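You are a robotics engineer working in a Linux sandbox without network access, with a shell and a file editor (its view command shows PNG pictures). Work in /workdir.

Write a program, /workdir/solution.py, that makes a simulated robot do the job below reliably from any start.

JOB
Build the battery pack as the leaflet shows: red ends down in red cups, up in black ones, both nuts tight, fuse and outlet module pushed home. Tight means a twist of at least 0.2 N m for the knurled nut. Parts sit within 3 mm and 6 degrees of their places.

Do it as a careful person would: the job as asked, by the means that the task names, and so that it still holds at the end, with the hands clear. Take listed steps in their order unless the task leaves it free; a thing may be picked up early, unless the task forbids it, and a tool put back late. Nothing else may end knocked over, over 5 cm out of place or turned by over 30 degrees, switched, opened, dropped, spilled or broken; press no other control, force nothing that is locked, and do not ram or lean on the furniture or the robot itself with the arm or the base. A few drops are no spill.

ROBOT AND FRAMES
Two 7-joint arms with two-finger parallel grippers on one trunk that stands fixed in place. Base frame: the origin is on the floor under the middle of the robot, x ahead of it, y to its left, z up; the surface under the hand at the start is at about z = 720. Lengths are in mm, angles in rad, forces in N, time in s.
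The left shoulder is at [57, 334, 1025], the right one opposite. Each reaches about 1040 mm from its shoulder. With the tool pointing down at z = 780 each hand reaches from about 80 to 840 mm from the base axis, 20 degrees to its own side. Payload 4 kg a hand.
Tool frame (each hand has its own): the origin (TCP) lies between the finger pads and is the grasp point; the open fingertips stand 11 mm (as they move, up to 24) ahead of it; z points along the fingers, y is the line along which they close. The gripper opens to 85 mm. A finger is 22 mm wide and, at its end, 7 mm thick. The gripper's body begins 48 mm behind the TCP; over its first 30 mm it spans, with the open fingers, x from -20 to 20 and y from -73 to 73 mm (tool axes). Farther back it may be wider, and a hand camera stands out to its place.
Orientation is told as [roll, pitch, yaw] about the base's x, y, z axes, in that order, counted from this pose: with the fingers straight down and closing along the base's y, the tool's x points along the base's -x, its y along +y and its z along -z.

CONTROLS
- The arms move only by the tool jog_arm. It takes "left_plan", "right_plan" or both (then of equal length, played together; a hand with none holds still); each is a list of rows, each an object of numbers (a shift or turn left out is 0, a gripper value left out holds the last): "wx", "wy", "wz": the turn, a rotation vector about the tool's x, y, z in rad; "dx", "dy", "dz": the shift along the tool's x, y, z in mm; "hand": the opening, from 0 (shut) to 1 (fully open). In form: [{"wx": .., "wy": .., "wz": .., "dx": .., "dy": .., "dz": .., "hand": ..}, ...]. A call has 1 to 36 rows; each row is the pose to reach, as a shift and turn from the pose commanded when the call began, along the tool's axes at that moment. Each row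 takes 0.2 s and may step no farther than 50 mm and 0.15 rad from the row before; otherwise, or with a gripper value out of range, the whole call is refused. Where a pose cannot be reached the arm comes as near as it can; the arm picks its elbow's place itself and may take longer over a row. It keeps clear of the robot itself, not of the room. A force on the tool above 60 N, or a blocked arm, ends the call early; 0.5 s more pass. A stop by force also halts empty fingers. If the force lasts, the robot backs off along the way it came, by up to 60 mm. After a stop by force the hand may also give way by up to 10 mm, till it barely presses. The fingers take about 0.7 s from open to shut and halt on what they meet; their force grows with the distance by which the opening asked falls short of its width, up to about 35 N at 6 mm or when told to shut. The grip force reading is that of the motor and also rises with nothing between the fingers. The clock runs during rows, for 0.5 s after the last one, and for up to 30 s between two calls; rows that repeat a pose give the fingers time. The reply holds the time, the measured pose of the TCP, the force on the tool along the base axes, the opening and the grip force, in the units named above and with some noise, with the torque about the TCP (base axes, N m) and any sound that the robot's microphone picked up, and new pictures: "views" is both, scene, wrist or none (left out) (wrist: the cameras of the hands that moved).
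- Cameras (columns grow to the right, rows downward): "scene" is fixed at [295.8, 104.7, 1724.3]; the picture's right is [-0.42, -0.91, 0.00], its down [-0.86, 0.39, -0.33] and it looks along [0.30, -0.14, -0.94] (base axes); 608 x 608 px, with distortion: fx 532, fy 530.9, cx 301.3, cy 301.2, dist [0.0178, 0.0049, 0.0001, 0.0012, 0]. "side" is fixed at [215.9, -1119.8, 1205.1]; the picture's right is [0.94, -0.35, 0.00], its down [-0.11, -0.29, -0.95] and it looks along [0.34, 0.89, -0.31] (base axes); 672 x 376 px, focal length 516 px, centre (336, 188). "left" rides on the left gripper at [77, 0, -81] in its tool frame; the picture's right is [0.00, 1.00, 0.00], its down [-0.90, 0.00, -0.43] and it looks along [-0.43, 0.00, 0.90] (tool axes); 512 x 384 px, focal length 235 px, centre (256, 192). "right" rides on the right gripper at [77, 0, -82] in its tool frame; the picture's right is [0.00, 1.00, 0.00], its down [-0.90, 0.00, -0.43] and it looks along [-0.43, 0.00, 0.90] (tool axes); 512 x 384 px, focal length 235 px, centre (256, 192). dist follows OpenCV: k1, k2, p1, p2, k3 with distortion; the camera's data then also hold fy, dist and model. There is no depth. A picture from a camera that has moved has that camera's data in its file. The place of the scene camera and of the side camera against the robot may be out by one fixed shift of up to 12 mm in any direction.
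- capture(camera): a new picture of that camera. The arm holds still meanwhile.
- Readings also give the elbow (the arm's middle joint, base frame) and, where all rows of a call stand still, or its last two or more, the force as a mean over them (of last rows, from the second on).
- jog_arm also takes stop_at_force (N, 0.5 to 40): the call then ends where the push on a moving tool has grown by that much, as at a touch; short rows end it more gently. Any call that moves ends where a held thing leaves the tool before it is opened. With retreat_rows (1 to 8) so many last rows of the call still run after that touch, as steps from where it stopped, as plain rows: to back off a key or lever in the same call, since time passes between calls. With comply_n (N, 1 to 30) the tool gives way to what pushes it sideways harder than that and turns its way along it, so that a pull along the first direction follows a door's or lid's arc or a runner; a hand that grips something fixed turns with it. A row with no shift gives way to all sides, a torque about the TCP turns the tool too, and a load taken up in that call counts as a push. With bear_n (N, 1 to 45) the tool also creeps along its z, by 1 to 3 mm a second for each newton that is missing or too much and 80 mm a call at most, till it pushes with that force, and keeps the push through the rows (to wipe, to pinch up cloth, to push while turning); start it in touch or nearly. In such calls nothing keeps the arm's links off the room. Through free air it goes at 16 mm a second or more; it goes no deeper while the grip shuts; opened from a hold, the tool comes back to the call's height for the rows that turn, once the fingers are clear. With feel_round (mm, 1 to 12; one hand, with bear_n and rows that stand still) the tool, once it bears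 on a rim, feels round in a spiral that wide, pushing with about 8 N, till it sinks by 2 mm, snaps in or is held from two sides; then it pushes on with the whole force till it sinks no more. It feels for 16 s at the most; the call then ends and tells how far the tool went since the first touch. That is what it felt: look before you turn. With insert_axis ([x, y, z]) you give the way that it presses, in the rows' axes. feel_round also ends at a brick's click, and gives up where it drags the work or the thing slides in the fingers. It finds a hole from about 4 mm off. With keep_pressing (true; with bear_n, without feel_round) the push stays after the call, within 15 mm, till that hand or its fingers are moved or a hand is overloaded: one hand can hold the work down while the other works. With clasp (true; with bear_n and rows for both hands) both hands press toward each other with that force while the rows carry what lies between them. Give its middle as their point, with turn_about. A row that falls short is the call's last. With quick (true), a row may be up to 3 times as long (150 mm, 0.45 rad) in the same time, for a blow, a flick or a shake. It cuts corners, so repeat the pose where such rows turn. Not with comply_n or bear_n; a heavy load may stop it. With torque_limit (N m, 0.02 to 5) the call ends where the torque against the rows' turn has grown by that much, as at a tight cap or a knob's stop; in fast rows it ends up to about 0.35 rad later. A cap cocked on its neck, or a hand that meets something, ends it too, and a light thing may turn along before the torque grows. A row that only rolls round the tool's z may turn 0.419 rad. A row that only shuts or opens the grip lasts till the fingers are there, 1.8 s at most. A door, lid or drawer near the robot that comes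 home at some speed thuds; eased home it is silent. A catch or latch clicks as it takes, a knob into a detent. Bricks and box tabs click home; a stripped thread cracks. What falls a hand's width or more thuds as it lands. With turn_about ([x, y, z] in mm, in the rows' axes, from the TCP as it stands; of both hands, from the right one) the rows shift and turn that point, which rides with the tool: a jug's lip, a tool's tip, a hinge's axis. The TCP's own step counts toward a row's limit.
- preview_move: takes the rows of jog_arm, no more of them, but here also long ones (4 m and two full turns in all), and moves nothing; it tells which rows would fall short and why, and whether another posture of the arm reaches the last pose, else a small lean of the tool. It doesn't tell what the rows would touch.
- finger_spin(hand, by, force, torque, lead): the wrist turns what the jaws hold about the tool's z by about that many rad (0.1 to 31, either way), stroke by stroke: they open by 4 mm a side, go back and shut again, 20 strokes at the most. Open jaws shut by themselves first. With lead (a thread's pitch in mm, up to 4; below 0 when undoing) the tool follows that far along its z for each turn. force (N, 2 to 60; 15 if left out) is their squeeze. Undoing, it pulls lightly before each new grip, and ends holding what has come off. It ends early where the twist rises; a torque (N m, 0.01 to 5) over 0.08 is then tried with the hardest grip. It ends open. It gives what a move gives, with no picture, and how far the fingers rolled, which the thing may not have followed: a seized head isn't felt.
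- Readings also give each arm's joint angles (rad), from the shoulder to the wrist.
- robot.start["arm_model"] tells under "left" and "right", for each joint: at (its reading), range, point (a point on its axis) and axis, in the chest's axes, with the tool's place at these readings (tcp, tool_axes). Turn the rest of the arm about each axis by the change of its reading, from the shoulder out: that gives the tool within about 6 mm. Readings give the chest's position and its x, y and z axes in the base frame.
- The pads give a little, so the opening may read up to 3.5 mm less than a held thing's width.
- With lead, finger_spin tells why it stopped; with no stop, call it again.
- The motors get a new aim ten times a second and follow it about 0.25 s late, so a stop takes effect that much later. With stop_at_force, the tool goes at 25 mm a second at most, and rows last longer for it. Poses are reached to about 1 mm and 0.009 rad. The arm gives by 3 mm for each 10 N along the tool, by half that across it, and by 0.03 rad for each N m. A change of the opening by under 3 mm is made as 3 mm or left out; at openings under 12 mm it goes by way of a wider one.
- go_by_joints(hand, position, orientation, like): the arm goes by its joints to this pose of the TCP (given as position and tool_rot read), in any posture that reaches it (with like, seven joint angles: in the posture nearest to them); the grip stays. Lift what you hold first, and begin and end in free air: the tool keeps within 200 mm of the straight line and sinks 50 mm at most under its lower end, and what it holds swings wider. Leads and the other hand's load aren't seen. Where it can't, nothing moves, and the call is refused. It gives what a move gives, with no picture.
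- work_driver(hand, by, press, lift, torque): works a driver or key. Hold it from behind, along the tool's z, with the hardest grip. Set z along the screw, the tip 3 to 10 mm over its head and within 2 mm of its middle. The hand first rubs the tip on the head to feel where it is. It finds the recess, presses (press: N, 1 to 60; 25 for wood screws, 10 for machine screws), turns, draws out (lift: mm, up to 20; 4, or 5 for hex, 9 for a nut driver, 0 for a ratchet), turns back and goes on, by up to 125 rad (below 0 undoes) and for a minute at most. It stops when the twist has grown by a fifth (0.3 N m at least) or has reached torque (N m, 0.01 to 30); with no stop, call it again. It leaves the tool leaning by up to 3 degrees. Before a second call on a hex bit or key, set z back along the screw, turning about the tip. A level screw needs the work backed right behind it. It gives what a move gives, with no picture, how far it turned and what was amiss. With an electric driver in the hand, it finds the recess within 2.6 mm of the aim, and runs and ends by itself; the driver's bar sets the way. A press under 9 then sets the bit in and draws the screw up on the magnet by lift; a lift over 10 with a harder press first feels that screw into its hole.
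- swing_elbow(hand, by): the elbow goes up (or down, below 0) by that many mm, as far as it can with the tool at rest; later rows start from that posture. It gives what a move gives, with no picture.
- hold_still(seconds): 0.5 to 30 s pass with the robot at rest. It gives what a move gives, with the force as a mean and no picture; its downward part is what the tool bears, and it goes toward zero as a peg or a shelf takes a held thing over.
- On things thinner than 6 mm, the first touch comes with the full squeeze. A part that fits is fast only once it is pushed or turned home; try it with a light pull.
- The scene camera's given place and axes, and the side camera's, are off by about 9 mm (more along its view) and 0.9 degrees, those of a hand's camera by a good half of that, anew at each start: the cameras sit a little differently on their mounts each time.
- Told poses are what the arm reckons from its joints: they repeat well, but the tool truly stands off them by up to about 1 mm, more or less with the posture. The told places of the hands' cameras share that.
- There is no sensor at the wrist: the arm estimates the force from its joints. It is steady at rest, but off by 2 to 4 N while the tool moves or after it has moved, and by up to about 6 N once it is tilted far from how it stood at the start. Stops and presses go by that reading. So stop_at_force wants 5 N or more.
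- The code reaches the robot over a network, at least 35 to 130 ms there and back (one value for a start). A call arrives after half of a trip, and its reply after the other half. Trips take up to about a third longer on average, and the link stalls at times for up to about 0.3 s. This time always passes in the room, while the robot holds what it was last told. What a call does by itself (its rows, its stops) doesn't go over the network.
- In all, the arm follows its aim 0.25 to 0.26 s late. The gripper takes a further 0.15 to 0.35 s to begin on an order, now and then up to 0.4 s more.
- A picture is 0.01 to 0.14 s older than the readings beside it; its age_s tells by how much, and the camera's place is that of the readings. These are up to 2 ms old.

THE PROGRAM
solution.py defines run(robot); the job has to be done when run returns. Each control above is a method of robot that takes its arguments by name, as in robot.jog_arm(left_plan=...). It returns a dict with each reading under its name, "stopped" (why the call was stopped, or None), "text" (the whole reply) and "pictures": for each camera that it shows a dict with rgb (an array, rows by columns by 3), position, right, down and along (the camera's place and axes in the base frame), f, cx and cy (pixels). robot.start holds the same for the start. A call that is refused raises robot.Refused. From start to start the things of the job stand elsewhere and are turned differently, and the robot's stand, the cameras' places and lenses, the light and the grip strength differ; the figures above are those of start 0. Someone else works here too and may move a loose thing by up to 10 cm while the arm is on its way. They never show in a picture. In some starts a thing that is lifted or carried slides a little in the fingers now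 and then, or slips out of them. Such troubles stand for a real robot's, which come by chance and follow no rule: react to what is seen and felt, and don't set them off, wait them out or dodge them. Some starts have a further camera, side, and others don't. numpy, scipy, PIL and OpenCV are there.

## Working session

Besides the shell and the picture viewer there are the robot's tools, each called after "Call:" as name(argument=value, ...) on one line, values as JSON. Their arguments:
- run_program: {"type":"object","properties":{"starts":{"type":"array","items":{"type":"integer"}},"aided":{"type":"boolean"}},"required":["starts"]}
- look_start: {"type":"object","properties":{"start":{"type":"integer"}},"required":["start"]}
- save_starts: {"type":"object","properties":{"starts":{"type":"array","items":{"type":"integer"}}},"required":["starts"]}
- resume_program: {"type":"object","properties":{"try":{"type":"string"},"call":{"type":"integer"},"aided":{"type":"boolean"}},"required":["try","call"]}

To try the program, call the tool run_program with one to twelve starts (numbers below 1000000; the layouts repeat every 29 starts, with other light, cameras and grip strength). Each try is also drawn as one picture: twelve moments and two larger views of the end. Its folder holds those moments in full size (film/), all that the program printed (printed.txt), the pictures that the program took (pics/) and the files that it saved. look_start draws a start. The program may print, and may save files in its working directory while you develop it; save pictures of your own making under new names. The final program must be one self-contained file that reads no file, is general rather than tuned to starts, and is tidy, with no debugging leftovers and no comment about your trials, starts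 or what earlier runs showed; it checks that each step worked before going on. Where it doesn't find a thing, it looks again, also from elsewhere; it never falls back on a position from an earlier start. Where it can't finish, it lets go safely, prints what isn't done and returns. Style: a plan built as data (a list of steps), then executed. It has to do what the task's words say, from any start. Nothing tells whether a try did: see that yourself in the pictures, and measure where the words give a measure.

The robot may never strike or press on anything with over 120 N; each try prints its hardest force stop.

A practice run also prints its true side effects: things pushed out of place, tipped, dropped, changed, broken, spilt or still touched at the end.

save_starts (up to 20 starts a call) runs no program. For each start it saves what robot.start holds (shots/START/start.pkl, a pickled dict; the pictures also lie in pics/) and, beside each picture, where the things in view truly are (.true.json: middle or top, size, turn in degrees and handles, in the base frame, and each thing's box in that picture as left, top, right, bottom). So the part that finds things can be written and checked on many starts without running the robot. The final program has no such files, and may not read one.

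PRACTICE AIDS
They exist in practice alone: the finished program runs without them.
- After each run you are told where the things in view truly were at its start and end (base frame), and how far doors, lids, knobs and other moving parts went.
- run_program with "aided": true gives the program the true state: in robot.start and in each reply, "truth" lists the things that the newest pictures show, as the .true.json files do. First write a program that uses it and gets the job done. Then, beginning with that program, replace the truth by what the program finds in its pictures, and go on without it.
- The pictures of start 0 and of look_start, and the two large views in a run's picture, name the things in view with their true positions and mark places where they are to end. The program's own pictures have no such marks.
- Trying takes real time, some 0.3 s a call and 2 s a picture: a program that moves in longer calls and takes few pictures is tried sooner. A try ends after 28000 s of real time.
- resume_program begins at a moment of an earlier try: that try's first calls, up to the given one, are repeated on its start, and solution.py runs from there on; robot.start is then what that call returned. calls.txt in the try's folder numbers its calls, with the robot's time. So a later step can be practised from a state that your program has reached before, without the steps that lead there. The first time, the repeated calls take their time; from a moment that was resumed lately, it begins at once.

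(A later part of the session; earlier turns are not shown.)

```bash
cd /workdir; cat src/40_scene.py src/45_relief.py
```

```text
# ---------------------------------------------------------------------------
# The scene: where everything is, as far as the pictures have shown it.
# ---------------------------------------------------------------------------

LEAFLET = Shape("leaflet", [box(1, 0, 2, 420, 0, 297, "white")], step=20)
LARGE_PARTS = (BASE, HOLDER, BOARD)
COLOURED_PARTS = (CELL,) * 8 + (RED_LINK, BLUE_LINK, BLACK_LINK, FUSE)
PALE_PARTS = (SLEEVE, SLEEVE, NUT, NUT, OUTLET)
PARTS = LARGE_PARTS + COLOURED_PARTS + PALE_PARTS
STAND_HEIGHT = 8.0
CREDIBLE = 0.4
VIEW_ERROR = np.array([0.6, 0.6, 0.4, 0.04, 0.04, 0.04])
FLAT, LOOSE, PLAY = (4, 4, 0, 0, 0, 10), (4, 4, 4, 6, 6, 10), (0.25, 0.25, 0.1, 0.1, 0.1, 0.15)
GRIPPED, SLID = (0.4, 0.5, 0.25, 0.3, 0.6, 0.4), (2, 0.5, 2, 0.3, 3, 0.4)
OFFERED = (1.5, 1.5, 1.5, 0.4, 0.4, 0.4)


def sight_fingers(mount, views):
    """Shifts a camera on its mount until the hand's pads lie where its pictures show them."""
    traces = [Trace(view, Thing(pad_outlines(view.opening)), carried_along=True) for view in views]
    for spans in ((either_way(12, 1.5), either_way(12, 1), either_way(24, 1.5)), (either_way(2, 0.5),) * 3):
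        trials = motions(np.eye(4), *spans, [0], [0], [0])
        scores = sum(trace.rate(trace.view.tool @ trials @ inv(trace.view.tool)) for trace in traces[:2])
        mount.pose = inv(trials[scores.argmax()]) @ mount.pose
    adjust(traces, [Freedom([mount], mount.pose, [5, 5, 5, 0.05, 0.05, 0.05])], [2, 1.5])
    for view in views:
        view.cover_hand()
    return traces


def fit(thing, views, others, flat):
    """Fits a guess to the views, `flat` on its floor or in any attitude. Returns its merit."""
    shape = thing.shape
    traces = traces_of(thing, views, others, 4)
    if not traces:
        return 0.0
    near, swing = either_way(3, 1.5), np.degrees(2 / shape.radius) * np.arange(-2, 3)
    climb(thing, traces, motions(pose(thing.middle), either_way(10, 2.5), either_way(10, 2.5), [0], [0], [0], [0]))
    upright = shape.fold == ROUND and abs(thing.pose[2, 2]) > 0.95
    climb(thing, traces, motions(pose(thing.middle), near, near, [0] if flat else near, [0], [0], [0] if upright else swing))
    if not flat:
        climb(thing, traces, motions(pose(thing.middle), [0], [0], near, 1.5 * swing, 1.5 * swing, [0]))
    freedom = Freedom([thing], pose(thing.middle), FLAT if flat else LOOSE)
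    adjust(traces, [freedom], [3, 2, 2])
    traces = traces_of(thing, views, others, 4)
    adjust(traces, [freedom], [1.5])
    return merit(agreement(traces))


class Scene:
    """The mat, the leaflet and the parts whose places are known."""

    def __init__(self):
        self.mat, self.fixtures, self.things, self.pack = None, [], [], []

    def solids(self, *but):
        return self.fixtures + [solid for thing in self.things if thing not in but for solid in thing.solids]

    @property
    def loose(self):
        return [thing for thing in self.things if thing not in self.pack]

    def one(self, shape):
        return next((thing for thing in self.things if thing.shape is shape), None)

    def floor(self, points):
        """The height of the mat or the table under some points."""
        on_mat = (np.abs(apply(inv(self.mat.pose), points)[..., :2]) < MAT.high[:2] + 4).all(-1)
        return TABLE_HEIGHT + MAT_THICKNESS * on_mat

    @staticmethod
    def find_mat(views):
        for guess, *_ in Volume(views, (400, -700, 732), (950, 700, 732), 6).guesses(MAT, 1):
            mat = Thing(MAT, shift(z=TABLE_HEIGHT - guess[2, 3]) @ guess @ turn(Z, 0 if guess[0, 0] > 0 else 180))
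            for across, along, swing in ((18, 0, 3), (0, 210, 0), (9, 9, 1.5), (0, 120, 0), (6, 6, 1)):
                traces = traces_of(mat, views, None, len(views))
                climb(mat, traces, motions(
                    mat.pose, either_way(across, 3), either_way(along, 3), [0], [0], [0], either_way(swing, 0.5)))
            return mat
        return None

    def find_leaflet(self, views):
        """The solids of the leaflet, which leans back from its foot behind the mat."""
        edge, middle = self.mat.middle[0] + MAT.high[0], self.mat.middle[1]
        volume = Volume(views, (edge + 10, middle - 550, 720.5), (edge + 320, middle + 550, 720.5), 2.5)
        for foot, *_ in volume.guesses(LEAFLET_FOOT, 1):
            foot = foot @ turn(Z, 0 if foot[0, 0] > 0 else 180) @ shift(-4)
            leaflet = Thing(LEAFLET, foot @ turn(Y, 22))
            traces = traces_of(leaflet, views, None, 10)
            climb(leaflet, traces, motions(
                foot, either_way(4, 1), either_way(12, 3), [0], [0], either_way(9, 1.5), either_way(1, 0.5)))
            adjust(traces, [Freedom([leaflet], foot, [3, 10, 0, 0, 5, 1])], [5, 4, 3, 2])
            return moved(leaflet.pose, [box(10, 0, 20, 424, z, z + 12) for z in range(0, 300, 12)])
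        return []

    def calibrate(self, views, pad_traces, rounds):
        """Fits the errors of the views, the things and, given traces of the pads, the cameras' mounts to one another.

        Each round is a reach in pixels and the share of its usual error that a view may have.
        """
        traces = [trace for thing in [self.mat] + self.things for trace in traces_of(
            thing, views, Solids(self.solids(thing)[len(self.fixtures):]), 12 if thing.shape.radius > 60 else 4)]
        mounts = {trace.view.mount for trace in pad_traces}
        freedoms = [Freedom([mount], mount.pose, [3, 3, 3, 0.6, 0.6, 0.6]) for mount in mounts]
        groups = [[thing] for thing in [self.mat] + self.loose] + [self.pack] * bool(self.pack)
        freedoms += [Freedom(group, pose(group[0].middle), LOOSE if group[0].askew else FLAT) for group in groups]
        for reach, share in rounds:
            errors = [Freedom([view.error], np.eye(4), share * VIEW_ERROR, view.error.pose) for view in views]
            adjust(traces + pad_traces, freedoms + errors, [reach])

    def missing(self, shapes, held=()):
        left = list(shapes)
        for thing in self.things + list(held):
            if thing.shape in left:
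                left.remove(thing.shape)
        return left

    def detect(self, views, shapes, low, high, spare, anywhere):
        """Adds those of the shapes that the views show in a block of space: flat on the floor, or `anywhere` in it."""
        volume = Volume(views, low, high, 3.5, self.solids()[1:], self.floor)
        others, found, wanted = Solids(self.solids()), [], list(shapes)
        for shape in dict.fromkeys(shapes):
            for group in volume.guesses(shape, shapes.count(shape) + spare, None if anywhere else self.floor):
                guesses = [Thing(shape, guess) for guess in group]
                scores = [fit(guess, views, others, not anywhere) for guess in guesses]
                found.append((max(scores), guesses[int(np.argmax(scores))]))
        for score, thing in sorted(found, key=lambda entry: -entry[0]):
            if thing.shape in wanted and score > CREDIBLE / 2:
                others, loose = Solids(self.solids()), Thing(thing.shape, thing.pose)
                better = fit(loose, views, others, False)
                thing.askew = anywhere or better > score + 0.1 and self.propped(loose)
                if thing.askew:
                    score, thing.pose = better, loose.pose
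                if score > CREDIBLE and others.distance(apply(thing.pose, thing.shape.core)).min() > -1.5:
                    wanted.remove(thing.shape)
                    self.things.append(thing)
        return wanted

    def propped(self, thing):
        """Whether it could be resting on more than one floor."""
        hull = apply(thing.pose, thing.shape.hull)
        edge = np.abs(np.abs(apply(inv(self.mat.pose), hull)[:, :2]) - MAT.high[:2]).min()
        return edge < 3 or Solids(self.solids(thing)[1:]).distance(hull).min() < 3

    def seek(self, views, shapes, low, high):
        """Detects shapes with ever more effort. Returns those that stay missing."""
        for spare, anywhere in ((2, False), (8, False), (6, True)):
            if shapes:
                shapes = self.detect(views, shapes, low, np.add(high, 90 * anywhere * Z), spare, anywhere)
        return shapes

    def level(self, thing):
        """Sets a thing that was fitted in any attitude flat on the mat or on a stand, if it all but lies so."""
        place = about(thing.pose[:3, 3], aligning(thing.pose[:3, 2], Z)) @ thing.pose
        for rise in self.floor(thing.middle) + np.array([0, STAND_HEIGHT]) - place[2, 3]:
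            if abs(rise) < 2.5 and angle(thing.pose[:3, 2], Z) < 1.5:
                thing.pose, thing.askew = shift(z=rise) @ place, False

    def set_up(self, views):
        """Finds the mat and the leaflet. Returns the traces of the pads, by which the cameras' mounts are fitted."""
        pad_traces = [trace for mount in {view.mount for view in views}
                      for trace in sight_fingers(mount, [view for view in views if view.mount is mount])]
        self.mat = self.find_mat(views)
        if self.mat:
            self.calibrate(views, pad_traces, [(5, 0.02), (5, 0.02), (4, 0.05), (3, 0.1)])
            self.fixtures = self.mat.solids + self.find_leaflet(views)
        return pad_traces

    def review(self, views):
        """Forgets the loose things that new views do not bear out, and finds the pack again."""
        self.calibrate(views, [], [(3, 0.4), (2, 0.5)])
        for thing in self.loose:
            if fit(thing, views, Solids(self.solids(thing)), not thing.askew) < CREDIBLE:
                self.things.remove(thing)
        if self.pack:
            base = self.pack[0]
            whole = Shape("pack", [solid for thing in self.pack for solid in moved(thing.seat, thing.shape.solids)], fold=1, step=6)
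            others, found = Solids(self.solids(*self.pack)), [Thing(whole, base.pose)]
            scores = [fit(found[0], views, others, True)]
            if scores[0] < CREDIBLE:
                volume = Volume(views, base.middle - [230, 230, 53], base.middle + [230, 230, 70], 4, others.items[1:], self.floor)
                found += [Thing(whole, guess) for group in volume.guesses(whole, 2, self.floor) for guess in group]
                scores += [fit(guess, views, others, True) for guess in found[1:]]
            base.pose = found[int(np.argmax(scores))].pose
            self.tidy_pack()

    def take_in(self, views, held):
        """Builds or renews the scene from views of the whole mat. The parts in the hands are not sought."""
        pad_traces = []
        if self.mat:
            self.review(views)
        else:
            pad_traces = self.set_up(views)
        if not self.mat:
            return
        x, y, _ = self.mat.middle
        if self.missing(LARGE_PARTS, held):
            self.detect(views, self.missing(LARGE_PARTS, held), (x - 190, y - 460, 737), (x + 230, y + 460, 762), 1, True)
            self.calibrate(views, pad_traces, [(4, 0.05), (3, 0.1), (3, 0.2), (2, 0.4)])
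            for thing in self.loose:
                if thing.shape in LARGE_PARTS and thing.askew:
                    self.level(thing)
                    if not thing.askew and thing.pose[2, 3] > self.floor(thing.middle) + 4:
                        self.fixtures += moved(shift(z=-STAND_HEIGHT) @ thing.pose, [box(0, 0, 50, 140, 0, 7.5)])
        if not self.pack and self.one(BASE):
            self.join(self.one(BASE), np.eye(4))
        for shapes in (COLOURED_PARTS, PALE_PARTS):
            self.seek(views, self.missing(shapes, held), (x - 182, y - 470, 723), (x + 270, y + 480, 779))
        self.calibrate(views, pad_traces, [(2, 0.4), (2, 0.5), (1.5, 0.5)])

    def join(self, thing, seat):
        """Makes a thing a part of the pack, at a pose in the frame of the pack's base."""
        thing.seat = seat
        self.pack.append(thing)

    def tidy_pack(self):
        for thing in self.pack[1:]:
            thing.pose = self.pack[0].pose @ thing.seat

    def follow(self, view, things, hiding=()):
        """Corrects the pose of some things, as one but for their play, from a new view. Returns its merit."""
        def traces():
            made = [Trace(view, thing, Solids(self.solids(thing) + list(hiding))) for thing in things]
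            return [trace for trace in made if len(trace.rows) >= 10]

        self.tidy_pack()
        frame, seen = pose(np.mean([thing.middle for thing in things], 0)), traces()
        if not seen:
            return 0.0
        near, swing = either_way(6, 1.5), either_way(2, 1) * 40 / max(40, things[0].shape.radius)
        trials = motions(frame, near, near, [0], [0], [0], swing)
        scores = sum(len(trace.rows) * trace.rate(trials) for trace in seen)
        if scores.max() > 1.15 * scores[len(scores) // 2]:
            for thing in things:
                thing.pose = trials[scores.argmax()] @ thing.pose
            seen = traces()
        freedoms = [Freedom([view.error], np.eye(4), VIEW_ERROR), Freedom(things, frame, LOOSE if things[0].askew else FLAT)]
        freedoms += [Freedom([thing], pose(thing.middle), PLAY) for thing in things[1:]]
        adjust(seen, freedoms, [3, 2, 1.5, 1.5])
        return merit(np.average([trace.agreement() for trace in seen], 0, [len(trace.rows) for trace in seen]))

    def follow_load(self, view, load):
        """Corrects the pose of a held part in the tool frame, also where it has clearly slid. Returns its merit."""
        frame, others = shift(z=fingertip(view.opening) - 8), Solids(self.solids())

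        def settle(start, spread):
            guess = Thing(load.shape, start)
            adjust([Trace(view, guess, others, True)], [Freedom([guess], frame, spread)], [2, 1.5, 1.5])
            return merit(Trace(view, guess, others, True).agreement()), guess.pose

        score, load.pose = settle(load.gripped, GRIPPED)
        spans = either_way(8, 1), [0], either_way(12, 1), [0], either_way(16, 2), [0]
        slides, trials = grid(*spans) / [8, 1, 12, 1, 12, 1], motions(frame, *spans)
        ratings = Trace(view, Thing(load.shape, load.gripped), others, True).rate(view.hand @ trials @ inv(view.hand))
        ratings *= 1 - 0.15 * norm(slides, axis=1)
        best = score + 0.1
        for _ in range(3):
            i = ratings.argmax()
            ratings[norm(slides - slides[i], axis=1) < 0.3] = 0
            better, place = settle(trials[i] @ load.gripped, SLID)
            if better > max(best + 0.06 * norm(slides[i]), CREDIBLE):
                best, score, load.pose = better, better, place
        if best == score:
            load.gripped = load.pose
        return score

    def bears_out(self, view, thing):
        """Whether a view shows a thing where it is thought to be; None where it cannot tell."""
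        trace = Trace(view, thing, Solids(self.solids(thing)))
        if trace.share < 0.4 or len(trace.rows) < 15:
            return None
        return merit(trace.agreement()) > 0.12 or trace.agreement()[1] > 0.6

    def gone(self, view):
        """The loose things that a view should show well, and does not."""
        for thing in self.loose:
            local = apply(inv(view.frame), thing.middle)
            if norm(local) < 330 and local[2] > 0.7 * norm(local) and self.bears_out(view, thing) is False:
                yield thing


# ---------------------------------------------------------------------------
# Room for the hand: the scene as a map of heights.
# ---------------------------------------------------------------------------

@functools.cache
def hand_points(opening):
    """Points on the fingers and on the rest of a hand, in its tool frame."""
    solids = gripper(opening)
    fingers = [solid_hull(solid, 6) for solid in solids[:2]] + [solid_hull(solid, 10) for solid in solids[2:6]]
    return np.vstack(fingers), np.vstack([solid_hull(solid, 15 if i < 5 else 24) for i, solid in enumerate(solids[6:])])


class Relief:
    """The heights of some solids over the table, on a grid of 1 mm."""

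    LOW, SIZE = np.array([360, -780]), (800, 1560)

    def __init__(self, solids):
        self.layers, hulls = {}, [solid_hull(solid, 4 if solid.round else 1000) for solid in solids]
        self.patches = sorted(
            ((float(hull[:, 2].max()), cv2.convexHull((8 * (hull[:, :2] - self.LOW)[:, ::-1]).round().astype(np.int32)))
             for hull in hulls), key=lambda patch: patch[0])

    def heights(self, points, margin):
        """The greatest height within `margin` of each point."""
        if margin not in self.layers:
            layer = self.layers[margin] = np.full(self.SIZE, TABLE_HEIGHT, np.float32)
            for top, outline in self.patches:
                cv2.fillConvexPoly(layer, outline, top, shift=3)
                if margin:
                    cv2.polylines(layer, [outline], True, top, 2 * margin, shift=3)
        x, y = (np.clip(points[..., i] - (self.LOW[i] - 0.5), 0, self.SIZE[i] - 1).astype(np.int32) for i in (0, 1))
        return self.layers[margin][x, y]

    def excess(self, poses, points, margin):
        """How far each pose would have to rise for the points that it carries to clear the relief by `margin` sideways."""
        rises = [np.zeros(0)]
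        for start in range(0, len(poses), 300):
            some = poses[start:start + 300].astype(np.float32)
            world = points.astype(np.float32) @ some[:, :3, :3].transpose(0, 2, 1) + some[:, None, :3, 3]
            rises.append((self.heights(world, margin) - world[..., 2]).max(1))
        return np.concatenate(rises)

    def crowding(self, tools, width):
        """What it costs to stand at each tool pose and shut on, or open from, that width: infinite without room."""
        shut, ajar, wide = (hand_points(round(width + more)) for more in (0, 6, 12))
        costs = np.zeros(len(tools))
        for points, margin, gap_below, price in (
            (ajar[0], 1, 1.0, np.inf), (shut[0], 0, 1.0, np.inf), (wide[1], 6, 5, np.inf),
            (ajar[0], 3, 0.5, 1.0), (wide[0], 4, 0.5, 0.7), (wide[1], 16, 12, 0.7),
        ):
            live = np.flatnonzero(np.isfinite(costs))
            costs[live[self.excess(tools[live], points, margin) > -gap_below]] += price
        return costs

    def slack(self, tool, width, most):
        """How much wider than a width the fingers can open there."""
        roomy = (more for more in range(most, 6, -2) if self.excess(tool[None], hand_points(round(width + more))[0], 3)[0] < 0)
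        return next(roomy, 6)
```

```bash
cd /workdir; cat src/50_arms.py src/60_routes.py
```

```text
# ---------------------------------------------------------------------------
# The arms, and moving them.
# ---------------------------------------------------------------------------

DOWN = turn(Y, 180)
FULL_OPENING = 85.0
REACH = 729.0
ROW_SHIFT, ROW_TURN = 65.0, 13.0
CRUISE = TABLE_HEIGHT + MAT_THICKNESS + CELL.high[2] + 14
HAND_BALLS = np.array([[0, 0, 5, 30], [0, 0, -50, 70], [0, 0, -120, 60], [80, 0, -120, 50], [0, 0, -210, 55], [0, 0, -300, 55]])


class Trouble(Exception):
    """A move or a check went wrong; the step may be tried again."""


def facing(heading, tilt):
    """A tool that leans from straight down toward a heading, with its camera on that side."""
    return turn(Z, heading) @ turn(Y, -tilt) @ DOWN @ turn(Z, 180)


def camera_pose(picture):
    axes = np.c_[picture["right"], picture["down"], picture["along"]]
    return pose(picture["position"], Rotation.from_matrix(axes).as_matrix())


def signed_angle(a, b, axis):
    return np.arctan2((np.cross(a, b) * axis).sum(-1), (a * b).sum(-1))


class Arm:
    """One arm: its build, its readings, the pose that it was last told, and what it holds."""

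    def __init__(self, name, start):
        self.name, self.side = name, 1 if name == "left" else -1
        self.error, self.load, self.width = np.eye(4), None, None
        self.read(start)
        self.aim = self.told
        self.told_mount = inv(self.told) @ camera_pose(start["pictures"][name])
        self.mount = Mount(self.told_mount)
        model, straight, points = start["arm_model"][name], np.eye(4), []
        for at, point, axis in zip(model["at"], model["point"], model["axis"]):
            points.append(apply(straight, point))
            straight = straight @ about(point, turn(axis, -np.degrees(at)))
        chest = pose(start["chest position"], np.transpose(start["chest axes"]))
        self.shoulder = apply(chest, np.r_[points[0][:2], points[1][2]])
        self.upper, self.fore, self.hand = np.diff([p[2] for p in points[1::2] + [apply(straight, model["tcp"])]])

    def read(self, reply):
        axes = Rotation.from_euler("xyz", reply[self.name + "_tool_rot"]).as_matrix()
        self.told = pose(reply[self.name + "_position"], axes) @ DOWN
        self.opening, self.force = reply[self.name + "_opening"], np.array(reply[self.name + "_force"])
        self.joints = np.array(reply[self.name + "_joint angles"])

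    @property
    def tool(self):
        """Where the tool truly stands, going by the last look."""
        return self.told @ self.error

    @property
    def target(self):
        """Where the tool is truly held to."""
        return self.aim @ self.error

    def spans(self, tools):
        """From the shoulder to the wrist, for some tool poses."""
        return tools[..., :3, 3] - self.hand * tools[..., :3, 2] - self.shoulder

    def posture(self, tools):
        """With the elbow up: the wrist's distance, its bend, and the turns of the joints before and after the bend."""
        span = self.spans(tools)
        distance, out = norm(span, axis=-1), unit(span)
        along = (self.upper ** 2 - self.fore ** 2 + distance[..., None] ** 2) / (2 * distance[..., None])
        hinge = unit(np.cross(Z, out))
        forearm = unit(span - along * out - np.sqrt(np.maximum(self.upper ** 2 - along ** 2, 0)) * np.cross(out, hinge))
        pointing = tools[..., :3, 2]
        bend = unit(np.cross(forearm, pointing))
        bend *= np.where((bend * hinge).sum(-1, keepdims=True) < -0.5, -1, 1)
        return (distance, signed_angle(forearm, pointing, bend),
                signed_angle(hinge, bend, forearm), signed_angle(-bend, tools[..., :3, 1], pointing))

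    def joint_angles(self, tool):
        """The joint angles for a tool pose, with the elbow up."""
        (x, y, z), (distance, bend, before, after) = self.spans(tool), self.posture(tool)
        at_shoulder, at_wrist = (np.arccos(np.clip((a * a + distance ** 2 - b * b) / (2 * a * distance), -1, 1))
                                 for a, b in ((self.upper, self.fore), (self.fore, self.upper)))
        return np.array([-self.side * np.arctan2(y, x), np.arccos(z / distance) - at_shoulder, 0,
                         at_shoulder + at_wrist, self.side * before, bend, self.side * after]).tolist()

    def strain(self, tools):
        """What it costs to take each tool pose: infinite where the arm cannot."""
        distance, bend, _, roll = self.posture(tools)
        bend, roll = np.abs(bend), np.abs(roll)
        cost = 0.6 * ramp(distance, 695, REACH) ** 2 + 0.1 * roll + 1.5 * ramp(roll, 1.9, 2.7) + 2 * ramp(bend, 1.7, 2.0)
        cost += 2.5 * ramp(-self.side * (self.spans(tools) + self.shoulder)[..., 1], 0, 250)
        return np.where((distance < REACH) & (distance > 320) & (roll < 2.75) & (bend < 2.0), cost, np.inf)

    def within_reach(self, tool):
        """The tool pose, leant about its TCP as far as the arm needs it."""
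        inward = self.shoulder - tool[:3, 3]
        most = (inward @ inward + self.hand ** 2 - REACH ** 2) / (2 * norm(inward) * self.hand)
        lean = angle(-tool[:3, 2], inward) - np.degrees(np.arccos(np.clip(most, -1, 1)))
        return about(tool[:3, 3], turn(np.cross(-tool[:3, 2], inward), max(lean, 0))) @ tool

    def windings(self, goal):
        """The extra turns with which the tool can roll to a pose, the one that suits the last joint first."""
        def last_joint(extra):
            _, _, before, after = self.posture(between(self.target, goal, np.linspace(0, 1, 25), extra))
            total = np.unwrap(before + after)
            return abs(self.side * (self.joints[4] + self.joints[6]) + total[-1] - total[0] - before[-1])

        return sorted((0, 1, -1), key=last_joint)[:2]

    def bulk(self, opening):
        """Points on the hand and its load, in the tool frame."""
        load = [apply(self.load.pose, self.load.shape.hull[::3])] if self.load else []
        return np.vstack([*hand_points(2 * round(opening / 2)), *load])

    def looking_at(self, point, distance, attitude):
        """The pose of a tool in that attitude whose camera looks at a point from that distance."""
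        return self.within_reach(pose(point - apply(attitude @ self.told_mount, distance * Z)) @ attitude)

    @property
    def rest(self):
        return shift(450, self.side * 470, 980) @ facing(-self.side * 20, 0)


def stretch(A, B, most_shift, most_turn=6.0, extra=0):
    """Row poses from A to B."""
    fine = between(A, B, np.linspace(0, 1, 5), extra)
    distance, degrees = np.sum([gap(a, b) for a, b in zip(fine, fine[1:])], 0)
    count = max(1, int(np.ceil(max(distance / most_shift, degrees / most_turn))))
    return list(between(A, B, np.arange(1, count + 1) / count, extra))


def nearest_approach(paths):
    """How near two hands come on paths of equal length."""
    a, b = (np.array([apply(tool, HAND_BALLS[:, :3]) for tool in path]) for path in paths)
    return (norm(a[:, :, None] - b[:, None], axis=-1) - HAND_BALLS[:, 3] - HAND_BALLS[:, 3:]).min()


class Body:
    """Both arms, and all calls to the robot."""

    def __init__(self, robot):
        self.robot, self.arms = robot, [Arm(name, robot.start) for name in ("left", "right")]

    def other(self, arm):
        return self.arms[arm is self.arms[0]]

    def call(self, control, **arguments):
        try:
            reply = getattr(self.robot, control)(**arguments)
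        except self.robot.Refused as refusal:
            raise Trouble(f"{control} was refused: {refusal}") from None
        if "left_position" in reply:
            for arm in self.arms:
                arm.read(reply)
        return reply

    def work(self, arm, control, **arguments):
        """Calls a control that moves an arm to a pose of its own choosing."""
        reply = self.call(control, hand=arm.name, **arguments)
        arm.aim = arm.told
        return reply

    @staticmethod
    def rows(arm, path, openings=()):
        rows, before = [], np.zeros(3)
        for tool, opening in itertools.zip_longest(path, openings):
            move = untwist(inv(arm.aim) @ tool @ inv(arm.error))
            move[3:] = before = min((move[3:], move[3:] - 2 * np.pi * unit(move[3:])), key=lambda w: norm(w - before))
            rows.append(dict(zip(("dx", "dy", "dz", "wx", "wy", "wz"), move.tolist())))
            if opening is not None:
                rows[-1]["hand"] = float(np.clip(opening / FULL_OPENING, 0, 1))
        return rows

    def play(self, paths, openings=None, **options):
        """Moves the arms through row poses. With options, the caller expects a touch; else a stop is trouble."""
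        free, openings = not set(options) - {"quick"}, openings or {}
        while True:
            plans = {arm: self.rows(arm, path, openings.get(arm, ())) for arm, path in paths.items()}
            turned = np.max([[norm([row["wx"], row["wy"], row["wz"]]) for row in plan] for plan in plans.values()], 0)
            count = int(min([36, len(turned), *np.flatnonzero(turned > 3.6)]))
            reply = self.call("jog_arm", **{arm.name + "_plan": plan[:count] for arm, plan in plans.items()}, **options)
            for arm, path in paths.items():
                wanted = path[count - 1] @ inv(arm.error)
                reached = not reply["stopped"] and max(gap(wanted, arm.told)) < 3 and not options.get("bear_n")
                arm.aim = between(wanted, arm.told, [0.4 if free else 0])[0] if reached else arm.told
            for arm in self.arms:
                if arm.load and arm.opening < arm.width - 5.5:
                    arm.load = None
                    raise Trouble("the part slipped out of the fingers")
            if free and reply["stopped"]:
                raise Trouble(reply["stopped"])
            if reply["stopped"] or count == len(turned):
                return reply
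            paths = {arm: path[count:] for arm, path in paths.items()}
            openings = {arm: values[count:] for arm, values in openings.items()}

    def glide(self, arm, goal, step=30.0, **options):
        """A short, straight move."""
        return self.play({arm: stretch(arm.target, goal, step)}, **options)

    def rise(self, arm, *heights):
        self.play({arm: [arm.within_reach(shift(z=height) @ arm.target) for height in heights]})

    def grip(self, arm, opening):
        self.call("jog_arm", **{arm.name + "_plan": [{"hand": float(np.clip(opening / FULL_OPENING, 0, 1))}]})

    def look(self, arm):
        picture = self.call("capture", camera=arm.name)["pictures"][arm.name]
        return View(picture, arm.mount, arm.told, arm.opening)

    @staticmethod
    def course(arm, goal, opening, relief, extra):
        """Row poses and openings that take a hand up, over all that is in the way, and down to a pose."""
        start, opening = arm.target, arm.opening if opening is None else opening
        over = between(start, goal, np.linspace(0, 1, 31), extra)
        rises = relief.excess(over, arm.bulk(max(opening, arm.opening)), 16) + 16
        if norm(goal[:2, 3] - start[:2, 3]) > 25:
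            rises = np.maximum(rises, CRUISE - (arm.bulk(opening) @ over[:, 2, :3].T).min(0) - over[:, 2, 3])
        level = (over[:, 2, 3] + rises)[rises > 0].max(initial=0)
        first, last = (shift(z=max(level - tool[2, 3], 0)) @ tool for tool in (start, goal))
        up = stretch(start, first, 40) if first[2, 3] > start[2, 3] else []
        if up and gap(start, up[0])[0] > 15:
            up.insert(0, shift(z=8) @ start)
        down = stretch(last, goal, 40) if last[2, 3] > goal[2, 3] else []
        path = up + stretch(first, last, ROW_SHIFT, ROW_TURN, extra) + down
        openings = [None] * len(up) + [None if arm.load else opening] * (len(path) - len(up))
        return [arm.within_reach(tool) for tool in path], openings

    def travel(self, goals, relief):
        """Takes hands to poses in free air; `goals` has a pose and an opening for each. An idle hand makes way."""
        goals = dict(goals)
        arm, other = next(iter(goals)), self.other(next(iter(goals)))
        if other not in goals:
            path = between(arm.target, goals[arm][0], np.linspace(0, 1, 9))
            if nearest_approach([path, [other.target] * 9]) < 130 and gap(other.target, other.rest)[0] > 10:
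                goals[other] = other.rest, None
        for extras in itertools.product(*(each.windings(goal) for each, (goal, _) in goals.items())):
            courses = {each: self.course(each, *goals[each], relief, extra) for each, extra in zip(goals, extras)}
            paths, openings = self.timed(courses)
            thinned = {each: path[::-1][::1 + len(path) // 37][::-1] for each, path in paths.items()}
            preview = self.call("preview_move", **{each.name + "_plan": self.rows(each, thinned[each]) for each in paths})
            if "fall short" not in preview["text"]:
                self.play(paths, openings, quick=True)
                break
        else:
            for each in reversed(goals):
                self.detour(each, *goals[each], relief)
        for each, (goal, opening) in goals.items():
            if max(gap(each.tool, each.within_reach(goal))) > 6:
                raise Trouble(f"the {each.name} hand did not get there")
            if opening is not None and abs(each.opening - opening) > 3:
                self.grip(each, opening)

    @staticmethod
    def timed(courses):
        """Paths and openings of equal length, in which the first hand waits for as long as the other is in its way."""
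        options = []
        for wait in range(0, 2 + len(list(courses.values())[-1][0]) if len(courses) > 1 else 1, 2):
            waits = dict(zip(courses, (wait, 0)))
            length = max(waits[arm] + len(path) for arm, (path, _) in courses.items())
            paths = {arm: ([arm.target] * waits[arm] + path + path[-1:] * length)[:length] for arm, (path, _) in courses.items()}
            openings = {arm: ([None] * waits[arm] + values + [None] * length)[:length] for arm, (_, values) in courses.items()}
            options.append((min(nearest_approach(paths.values()), 40) - wait if len(paths) > 1 else 0, paths, openings))
        return max(options, key=lambda option: option[0])[1:]

    def detour(self, arm, goal, opening, relief):
        """Goes to a pose by the joints, well above everything, where rows cannot get there."""
        level = max(relief.excess(tool[None], arm.bulk(FULL_OPENING), 120)[0] + tool[2, 3] for tool in (arm.target, goal))
        first, last = (arm.within_reach(shift(z=np.clip(level + 70 - tool[2, 3], 0, 170)) @ tool) for tool in (arm.target, goal))
        self.play({arm: [arm.within_reach(tool) for tool in stretch(arm.target, shift(z=first[2, 3] - arm.target[2, 3]) @ arm.target, 30)]})
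        self.work(arm, "go_by_joints", position=last[:3, 3].tolist(), like=arm.joint_angles(last),
                  orientation=Rotation.from_matrix((last @ DOWN)[:3, :3]).as_euler("xyz").tolist())
        if opening is not None:
            self.grip(arm, opening)
        self.glide(arm, arm.within_reach(goal))


# ---------------------------------------------------------------------------
# Routes: by which grasps, and through which hands, a part gets to its seat.
# ---------------------------------------------------------------------------

LEANS = (0, 2, 4, 6, 8, 12, 16, 22, 30, 38, 45)
MEETING_POINTS = grid((520, 590), (-100, 0, 100), (900, 950))
STANDOFF = 70.0

Move = namedtuple("Move", "cost kind arm tool width thing taking", defaults=(None,) * 6)
NO_MOVE = Move(np.inf)


def pinches(shape):
    """The pairs of faces by which a part can be pinched: a frame between them (y across), their size, and a cost."""
    low, high = shape.handle.bounds()
    middle, (length, width, height) = pose((low + high) / 2), high - low
    if shape.fold == ROUND:
        yield middle, (1, width, height), 0
    else:
        yield middle, (length, width, height), 0
        yield middle @ turn(Z, 90), (width, length, height), 0
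    ends = np.outer([shape.low[2] + 0.3, shape.high[2] - 0.3], Z)
    if len(shape.rests) > 1 and shape.body.distance(ends).max() < 0:
        yield pose(ends.mean(0)) @ turn(X, 90), (5, shape.high[2] - shape.low[2], 5), 2.5


@functools.cache
def grasps_of(shape):
    """The ways to hold a part: tool poses in its own frame, the widths that they shut on, and their costs."""
    is_round, found = shape.fold == ROUND, []
    pitches = {(side + sense * lean) % 360: lean for side in range(0, 360, 90) for lean in LEANS for sense in (1, -1)}
    for frame, (length, width, height), price in pinches(shape):
        if width > 70:
            continue
        face = grid(spaced(-length / 2, length / 2, 1), [0], spaced(-height / 2, height / 2, 0.5))
        full, tip, hand = min(length, 22) * min(height, 17) * 2, fingertip(width), Solids(gripper(width + 1))
        if is_round and height > 40:
            places = grid(np.array([-1, -0.55, 0, 0.55, 1]) * (height / 2 - 9), [0], [2.5, 4.5, 6.5, 9.5])
        else:
            places = grid([0], [0] if is_round else [-9, -4.5, 0, 4.5, 9], [-2.7, -1, 0.5, 2, 3.5, 5, 8])
        for (pitch, lean), (anchor, offset, depth) in itertools.product(pitches.items(), places):
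            if is_round and pitch > (8 if price else 180):
                continue
            tool = shift(z=anchor) @ turn(Y, pitch) @ DOWN @ shift(offset, 0, depth - tip)
            across, _, along = apply(inv(tool), face).T
            touching = (np.abs(across) < 10.5) & (along < tip - 0.5)
            bite = tip - along[touching].min(initial=tip)
            if touching.sum() < (0.8 if price else 0.2) * full or bite > 30:
                continue
            if hand.distance(apply(inv(frame @ tool), shape.hull), 1).min() > 0.3:
                firm = min(touching.sum() / full, 1) * min(0.4 + bite / 10, 1)
                lever = abs(anchor * np.sin(np.radians(pitch))) / 50 + abs(offset) / 12
                cost = price + 3 * (1 - firm) + lean / 25 + lever + ramp(bite, 19, 45)
                found += [(frame @ tool @ turn(Z, roll), round(width, 1), cost) for roll in (0, 180)]
    return tuple(np.array(column) for column in zip(*found))


def settled(shape, place):
    """The same pose, but for a lying round part spun so that its y axis is level."""
    if shape.fold != ROUND or abs(place[2, 2]) > 0.8:
        return place
    return place @ turn(Z, np.degrees(np.arctan2(place[2, 1], place[2, 0])))


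def squared(shape, held, width):
    """The pose in the tool frame that a part takes when the pads shut on it."""
    endwise = abs(held[1, 2]) > 0.7
    across = unit(held[1, :3] * [1, 1, 0]) if shape.fold == ROUND and not endwise else np.round(held[1, :3])
    held = about(fingertip(width) * Z, aligning(held[:3, :3] @ across, Y)) @ held
    return shift(y=-apply(held, shape.middle if endwise else shape.handle.centres[0])[1]) @ held


def free_spots(body, scene, shape):
    """Two spots on the mat that have room for a part, and that both hands reach easily."""
    points = apply(scene.mat.pose, grid(either_way(140, 20), either_way(360, 20), [MAT_THICKNESS + 5]))
    room = Solids(scene.solids()[1:]).distance(points, 150) - norm((shape.high - shape.low)[:2]) / 2
    farthest = np.max([norm(points - arm.shoulder, axis=1) for arm in body.arms], 0)
    scores, spots = 3 * np.minimum(room, 55) - np.maximum(farthest, 690) - 1000 * (room < 12), []
    for _ in range(2):
        spots.append(points[scores.argmax()])
        scores[norm(points - spots[-1], axis=1) < 70] = -np.inf
    return spots


class Router:
    """Finds the next move toward one seat. Costs are kept as arrays over all grasps; a part in a hand adds its own."""

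    def __init__(self, body, scene, step, seat):
        self.body, self.scene, self.shape, self.relief = body, scene, step.shape, Relief(scene.solids())
        self.grasps, self.widths, self.costs = grasps_of(step.shape)
        self.holder = next((arm for arm in body.arms if arm.load), None)
        if self.holder:
            self.grasps = np.concatenate([self.grasps, [inv(self.holder.load.pose)]])
            self.widths, self.costs = np.append(self.widths, self.holder.width), np.append(self.costs, np.inf)
        self.known, self.endings = {}, {}
        for arm in body.arms:
            costs, tools = self.holds(arm, seat, self.relief, step.entry + 5)
            lean = np.degrees(np.arccos(np.clip(-tools[:, 2, 2], -1, 1)))
            self.endings[arm] = np.where(lean < step.most_lean, costs + 3 * (lean / step.most_lean) ** 2, np.inf), tools

    def holds(self, arm, place, relief, rise=25):
        """For each grasp: what it costs an arm to hold the part by it at a place and `rise` above, and its tool pose."""
        tools = (settled(self.shape, place) @ self.shape.twins)[None] @ self.grasps[:, None]
        costs = np.full(tools.shape[:2], np.inf)
        steep = tools[..., 2, 2] < -0.55
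        costs[steep] = np.maximum(arm.strain(tools[steep]), arm.strain(shift(z=rise) @ tools[steep]))
        for width in np.unique(self.widths):
            live = np.isfinite(costs) & (self.widths == width)[:, None]
            costs[live] += relief.crowding(tools[live], width) + 4 * np.abs(tools[live][:, 2, 1])
        best = np.arange(len(costs)), costs.argmin(1)
        return costs[best], tools[best]

    def remembered(self, arm, place):
        key = arm, place.tobytes()
            self.known[key] = self.holds(arm, place, self.relief)

    def seating(self, arm, costs):
        """Straight to the seat. Like the other ways, it returns the grasp to use and the move to make with it."""
        more, tools = self.endings[arm]
        best = (costs + more).argmin()
        return best, Move(costs[best] + more[best], "seat", arm, tools[best])

    def passing(self, arm, costs):
        """Through the other hand."""
        offers = self.costs + self.endings[self.body.other(arm)][0]
        takes = np.argsort(offers)[:min(np.isfinite(offers).sum(), 200)]
        axes = (self.shape.twins[:, None] @ self.grasps[takes])[..., :3, 2]
        opposed = (axes @ self.grasps[:, :3, 2].T).min(0, initial=1) < 0.15
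        totals = np.where(opposed, offers[takes, None] + costs, np.inf).ravel()
        for pair in np.argsort(totals)[:min(np.isfinite(totals).sum(), 30)]:
            take, give = takes[pair // len(costs)], pair % len(costs)
            if (arm, give, take) not in self.known:
                self.known[arm, give, take] = self.meeting(arm, give, take)
            move = self.known[arm, give, take]
            if np.isfinite(move.cost):
                return give, move._replace(cost=totals[pair] + move.cost / 2 + 2)
        return 0, NO_MOVE

    def meeting(self, giver, give, take):
        """Where two hands had best meet, to pass the part from one grasp to another."""
        taker, giving, best = self.body.other(giver), self.grasps[give], NO_MOVE
        hand, points = Solids(gripper(self.widths[give] + 12)), np.vstack(hand_points(round(self.widths[take] + 16)))
        rolls = np.array([pose(point) @ turn(Y, roll) for point in MEETING_POINTS for roll in range(0, 360, 20)])
        for taking in self.shape.twins[::1 + len(self.shape.twins) // 12] @ self.grasps[take]:
            if giving[:3, 2] @ taking[:3, 2] > 0.15 or hand.distance(apply(inv(giving) @ taking, points), 3).min() < 2.5:
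                continue
            places = rolls @ aligning(giving[:3, 2] - taking[:3, 2], -giver.side * Y) @ pose(-self.shape.middle)
            costs = sum(np.maximum(arm.strain(places @ grasp), arm.strain(places @ grasp @ shift(z=-STANDOFF)))
                        for arm, grasp in ((giver, giving), (taker, taking))) + (places[:, 2, 3] - 850) / 500
            for i in np.argsort(costs)[:min((costs < best.cost).sum(), 12)]:
                tools = places[i] @ np.array([giving, taking, giving @ shift(z=-STANDOFF), taking @ shift(z=-STANDOFF)])
                if self.relief.excess(tools, points, 16).max() < -30:
                    best = Move(costs[i], "pass", giver, tools[0], self.widths[take], None, inv(giving) @ taking)
                    break
        return best

    def parking(self, arm, costs, rests=None, hopeful=False):
        """By way of a free spot, on which the part is stood or laid; if `hopeful`, even with no route from there."""
        best = 0, NO_MOVE
        rests = rests or [rest for rest in self.shape.rests[:1 + (self.shape.fold == ROUND)] if abs(rest[2, 2]) > 0.5]
        for (x, y, _), rest in itertools.product(free_spots(self.body, self.scene, self.shape), rests):
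            for yaw in self.shape.yaws(rest, 45):
                place = self.shape.resting(rest, x, y, yaw, TABLE_HEIGHT + MAT_THICKNESS)
                more, tools = self.remembered(arm, place)
                grasp = (costs + more).argmin()
                cost = costs[grasp] + more[grasp] + 3
                if cost < best[1].cost:
                    cost += min(self.onward(place), 30 if hopeful else np.inf)
                    if cost < best[1].cost:
                        best = grasp, Move(cost, "park", arm, tools[grasp])
        return best

    def laying(self, arm, costs):
        return self.parking(arm, costs, self.shape.rests, True)

    def onward(self, place):
        """The cost of going on from a parking place."""
        key = place.tobytes()
            starts = [(arm, self.costs + self.remembered(arm, place)[0]) for arm in self.body.arms]
            self.known[key] = self.cheapest(starts, (self.seating, self.passing))[2].cost

    @staticmethod
    def cheapest(starts, ways):
        """The best start, grasp and move. A more roundabout way is tried only while the best one is dear."""
        best = 0, 0, NO_MOVE
        for rank, way in enumerate(ways):
            for i, (arm, costs) in enumerate(starts):
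                if costs.min() + (0, 3.5, 5, 12)[rank] < best[2].cost:
                    best = min(best, (i, *way(arm, costs)), key=lambda option: option[2].cost)
        return best

    def next_move(self, things):
        """What to do next with the part in hand, or else with one of some loose things."""
        ways = self.seating, self.passing, self.parking, self.laying
        if self.holder:
            return self.cheapest([(self.holder, np.where(np.isinf(self.costs), 0, np.inf))], ways)[2]
        best = NO_MOVE
        for skews in ([(0, 0)], [(0, 20), (0, -20), (13, 0), (13, 20), (13, -20)]):
            picks = [self.pick(arm, thing, *skew) for thing in things for arm in self.body.arms for skew in skews]
            i, grasp, move = self.cheapest([(arm, costs) for arm, _, costs, _ in picks], ways)
            if move.cost < best.cost:
                arm, thing, _, tools = picks[i]
                best = Move(move.cost, "fetch", arm, tools[grasp], self.widths[grasp], thing)
            if best.cost < np.inf:
                break
        return best

    def pick(self, arm, thing, tip, yaw):
        """The costs and tool poses of picking a thing up; with a tip or a yaw, the fingers are to turn it so far."""
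        skew = about(thing.middle, turn(np.cross(thing.middle - arm.shoulder, Z), tip) @ turn(Z, yaw))
        costs, tools = self.holds(arm, skew @ thing.pose, Relief(self.scene.solids(thing)))
        return arm, thing, self.costs + costs + tip / 10 + abs(yaw) / 20, tools
```

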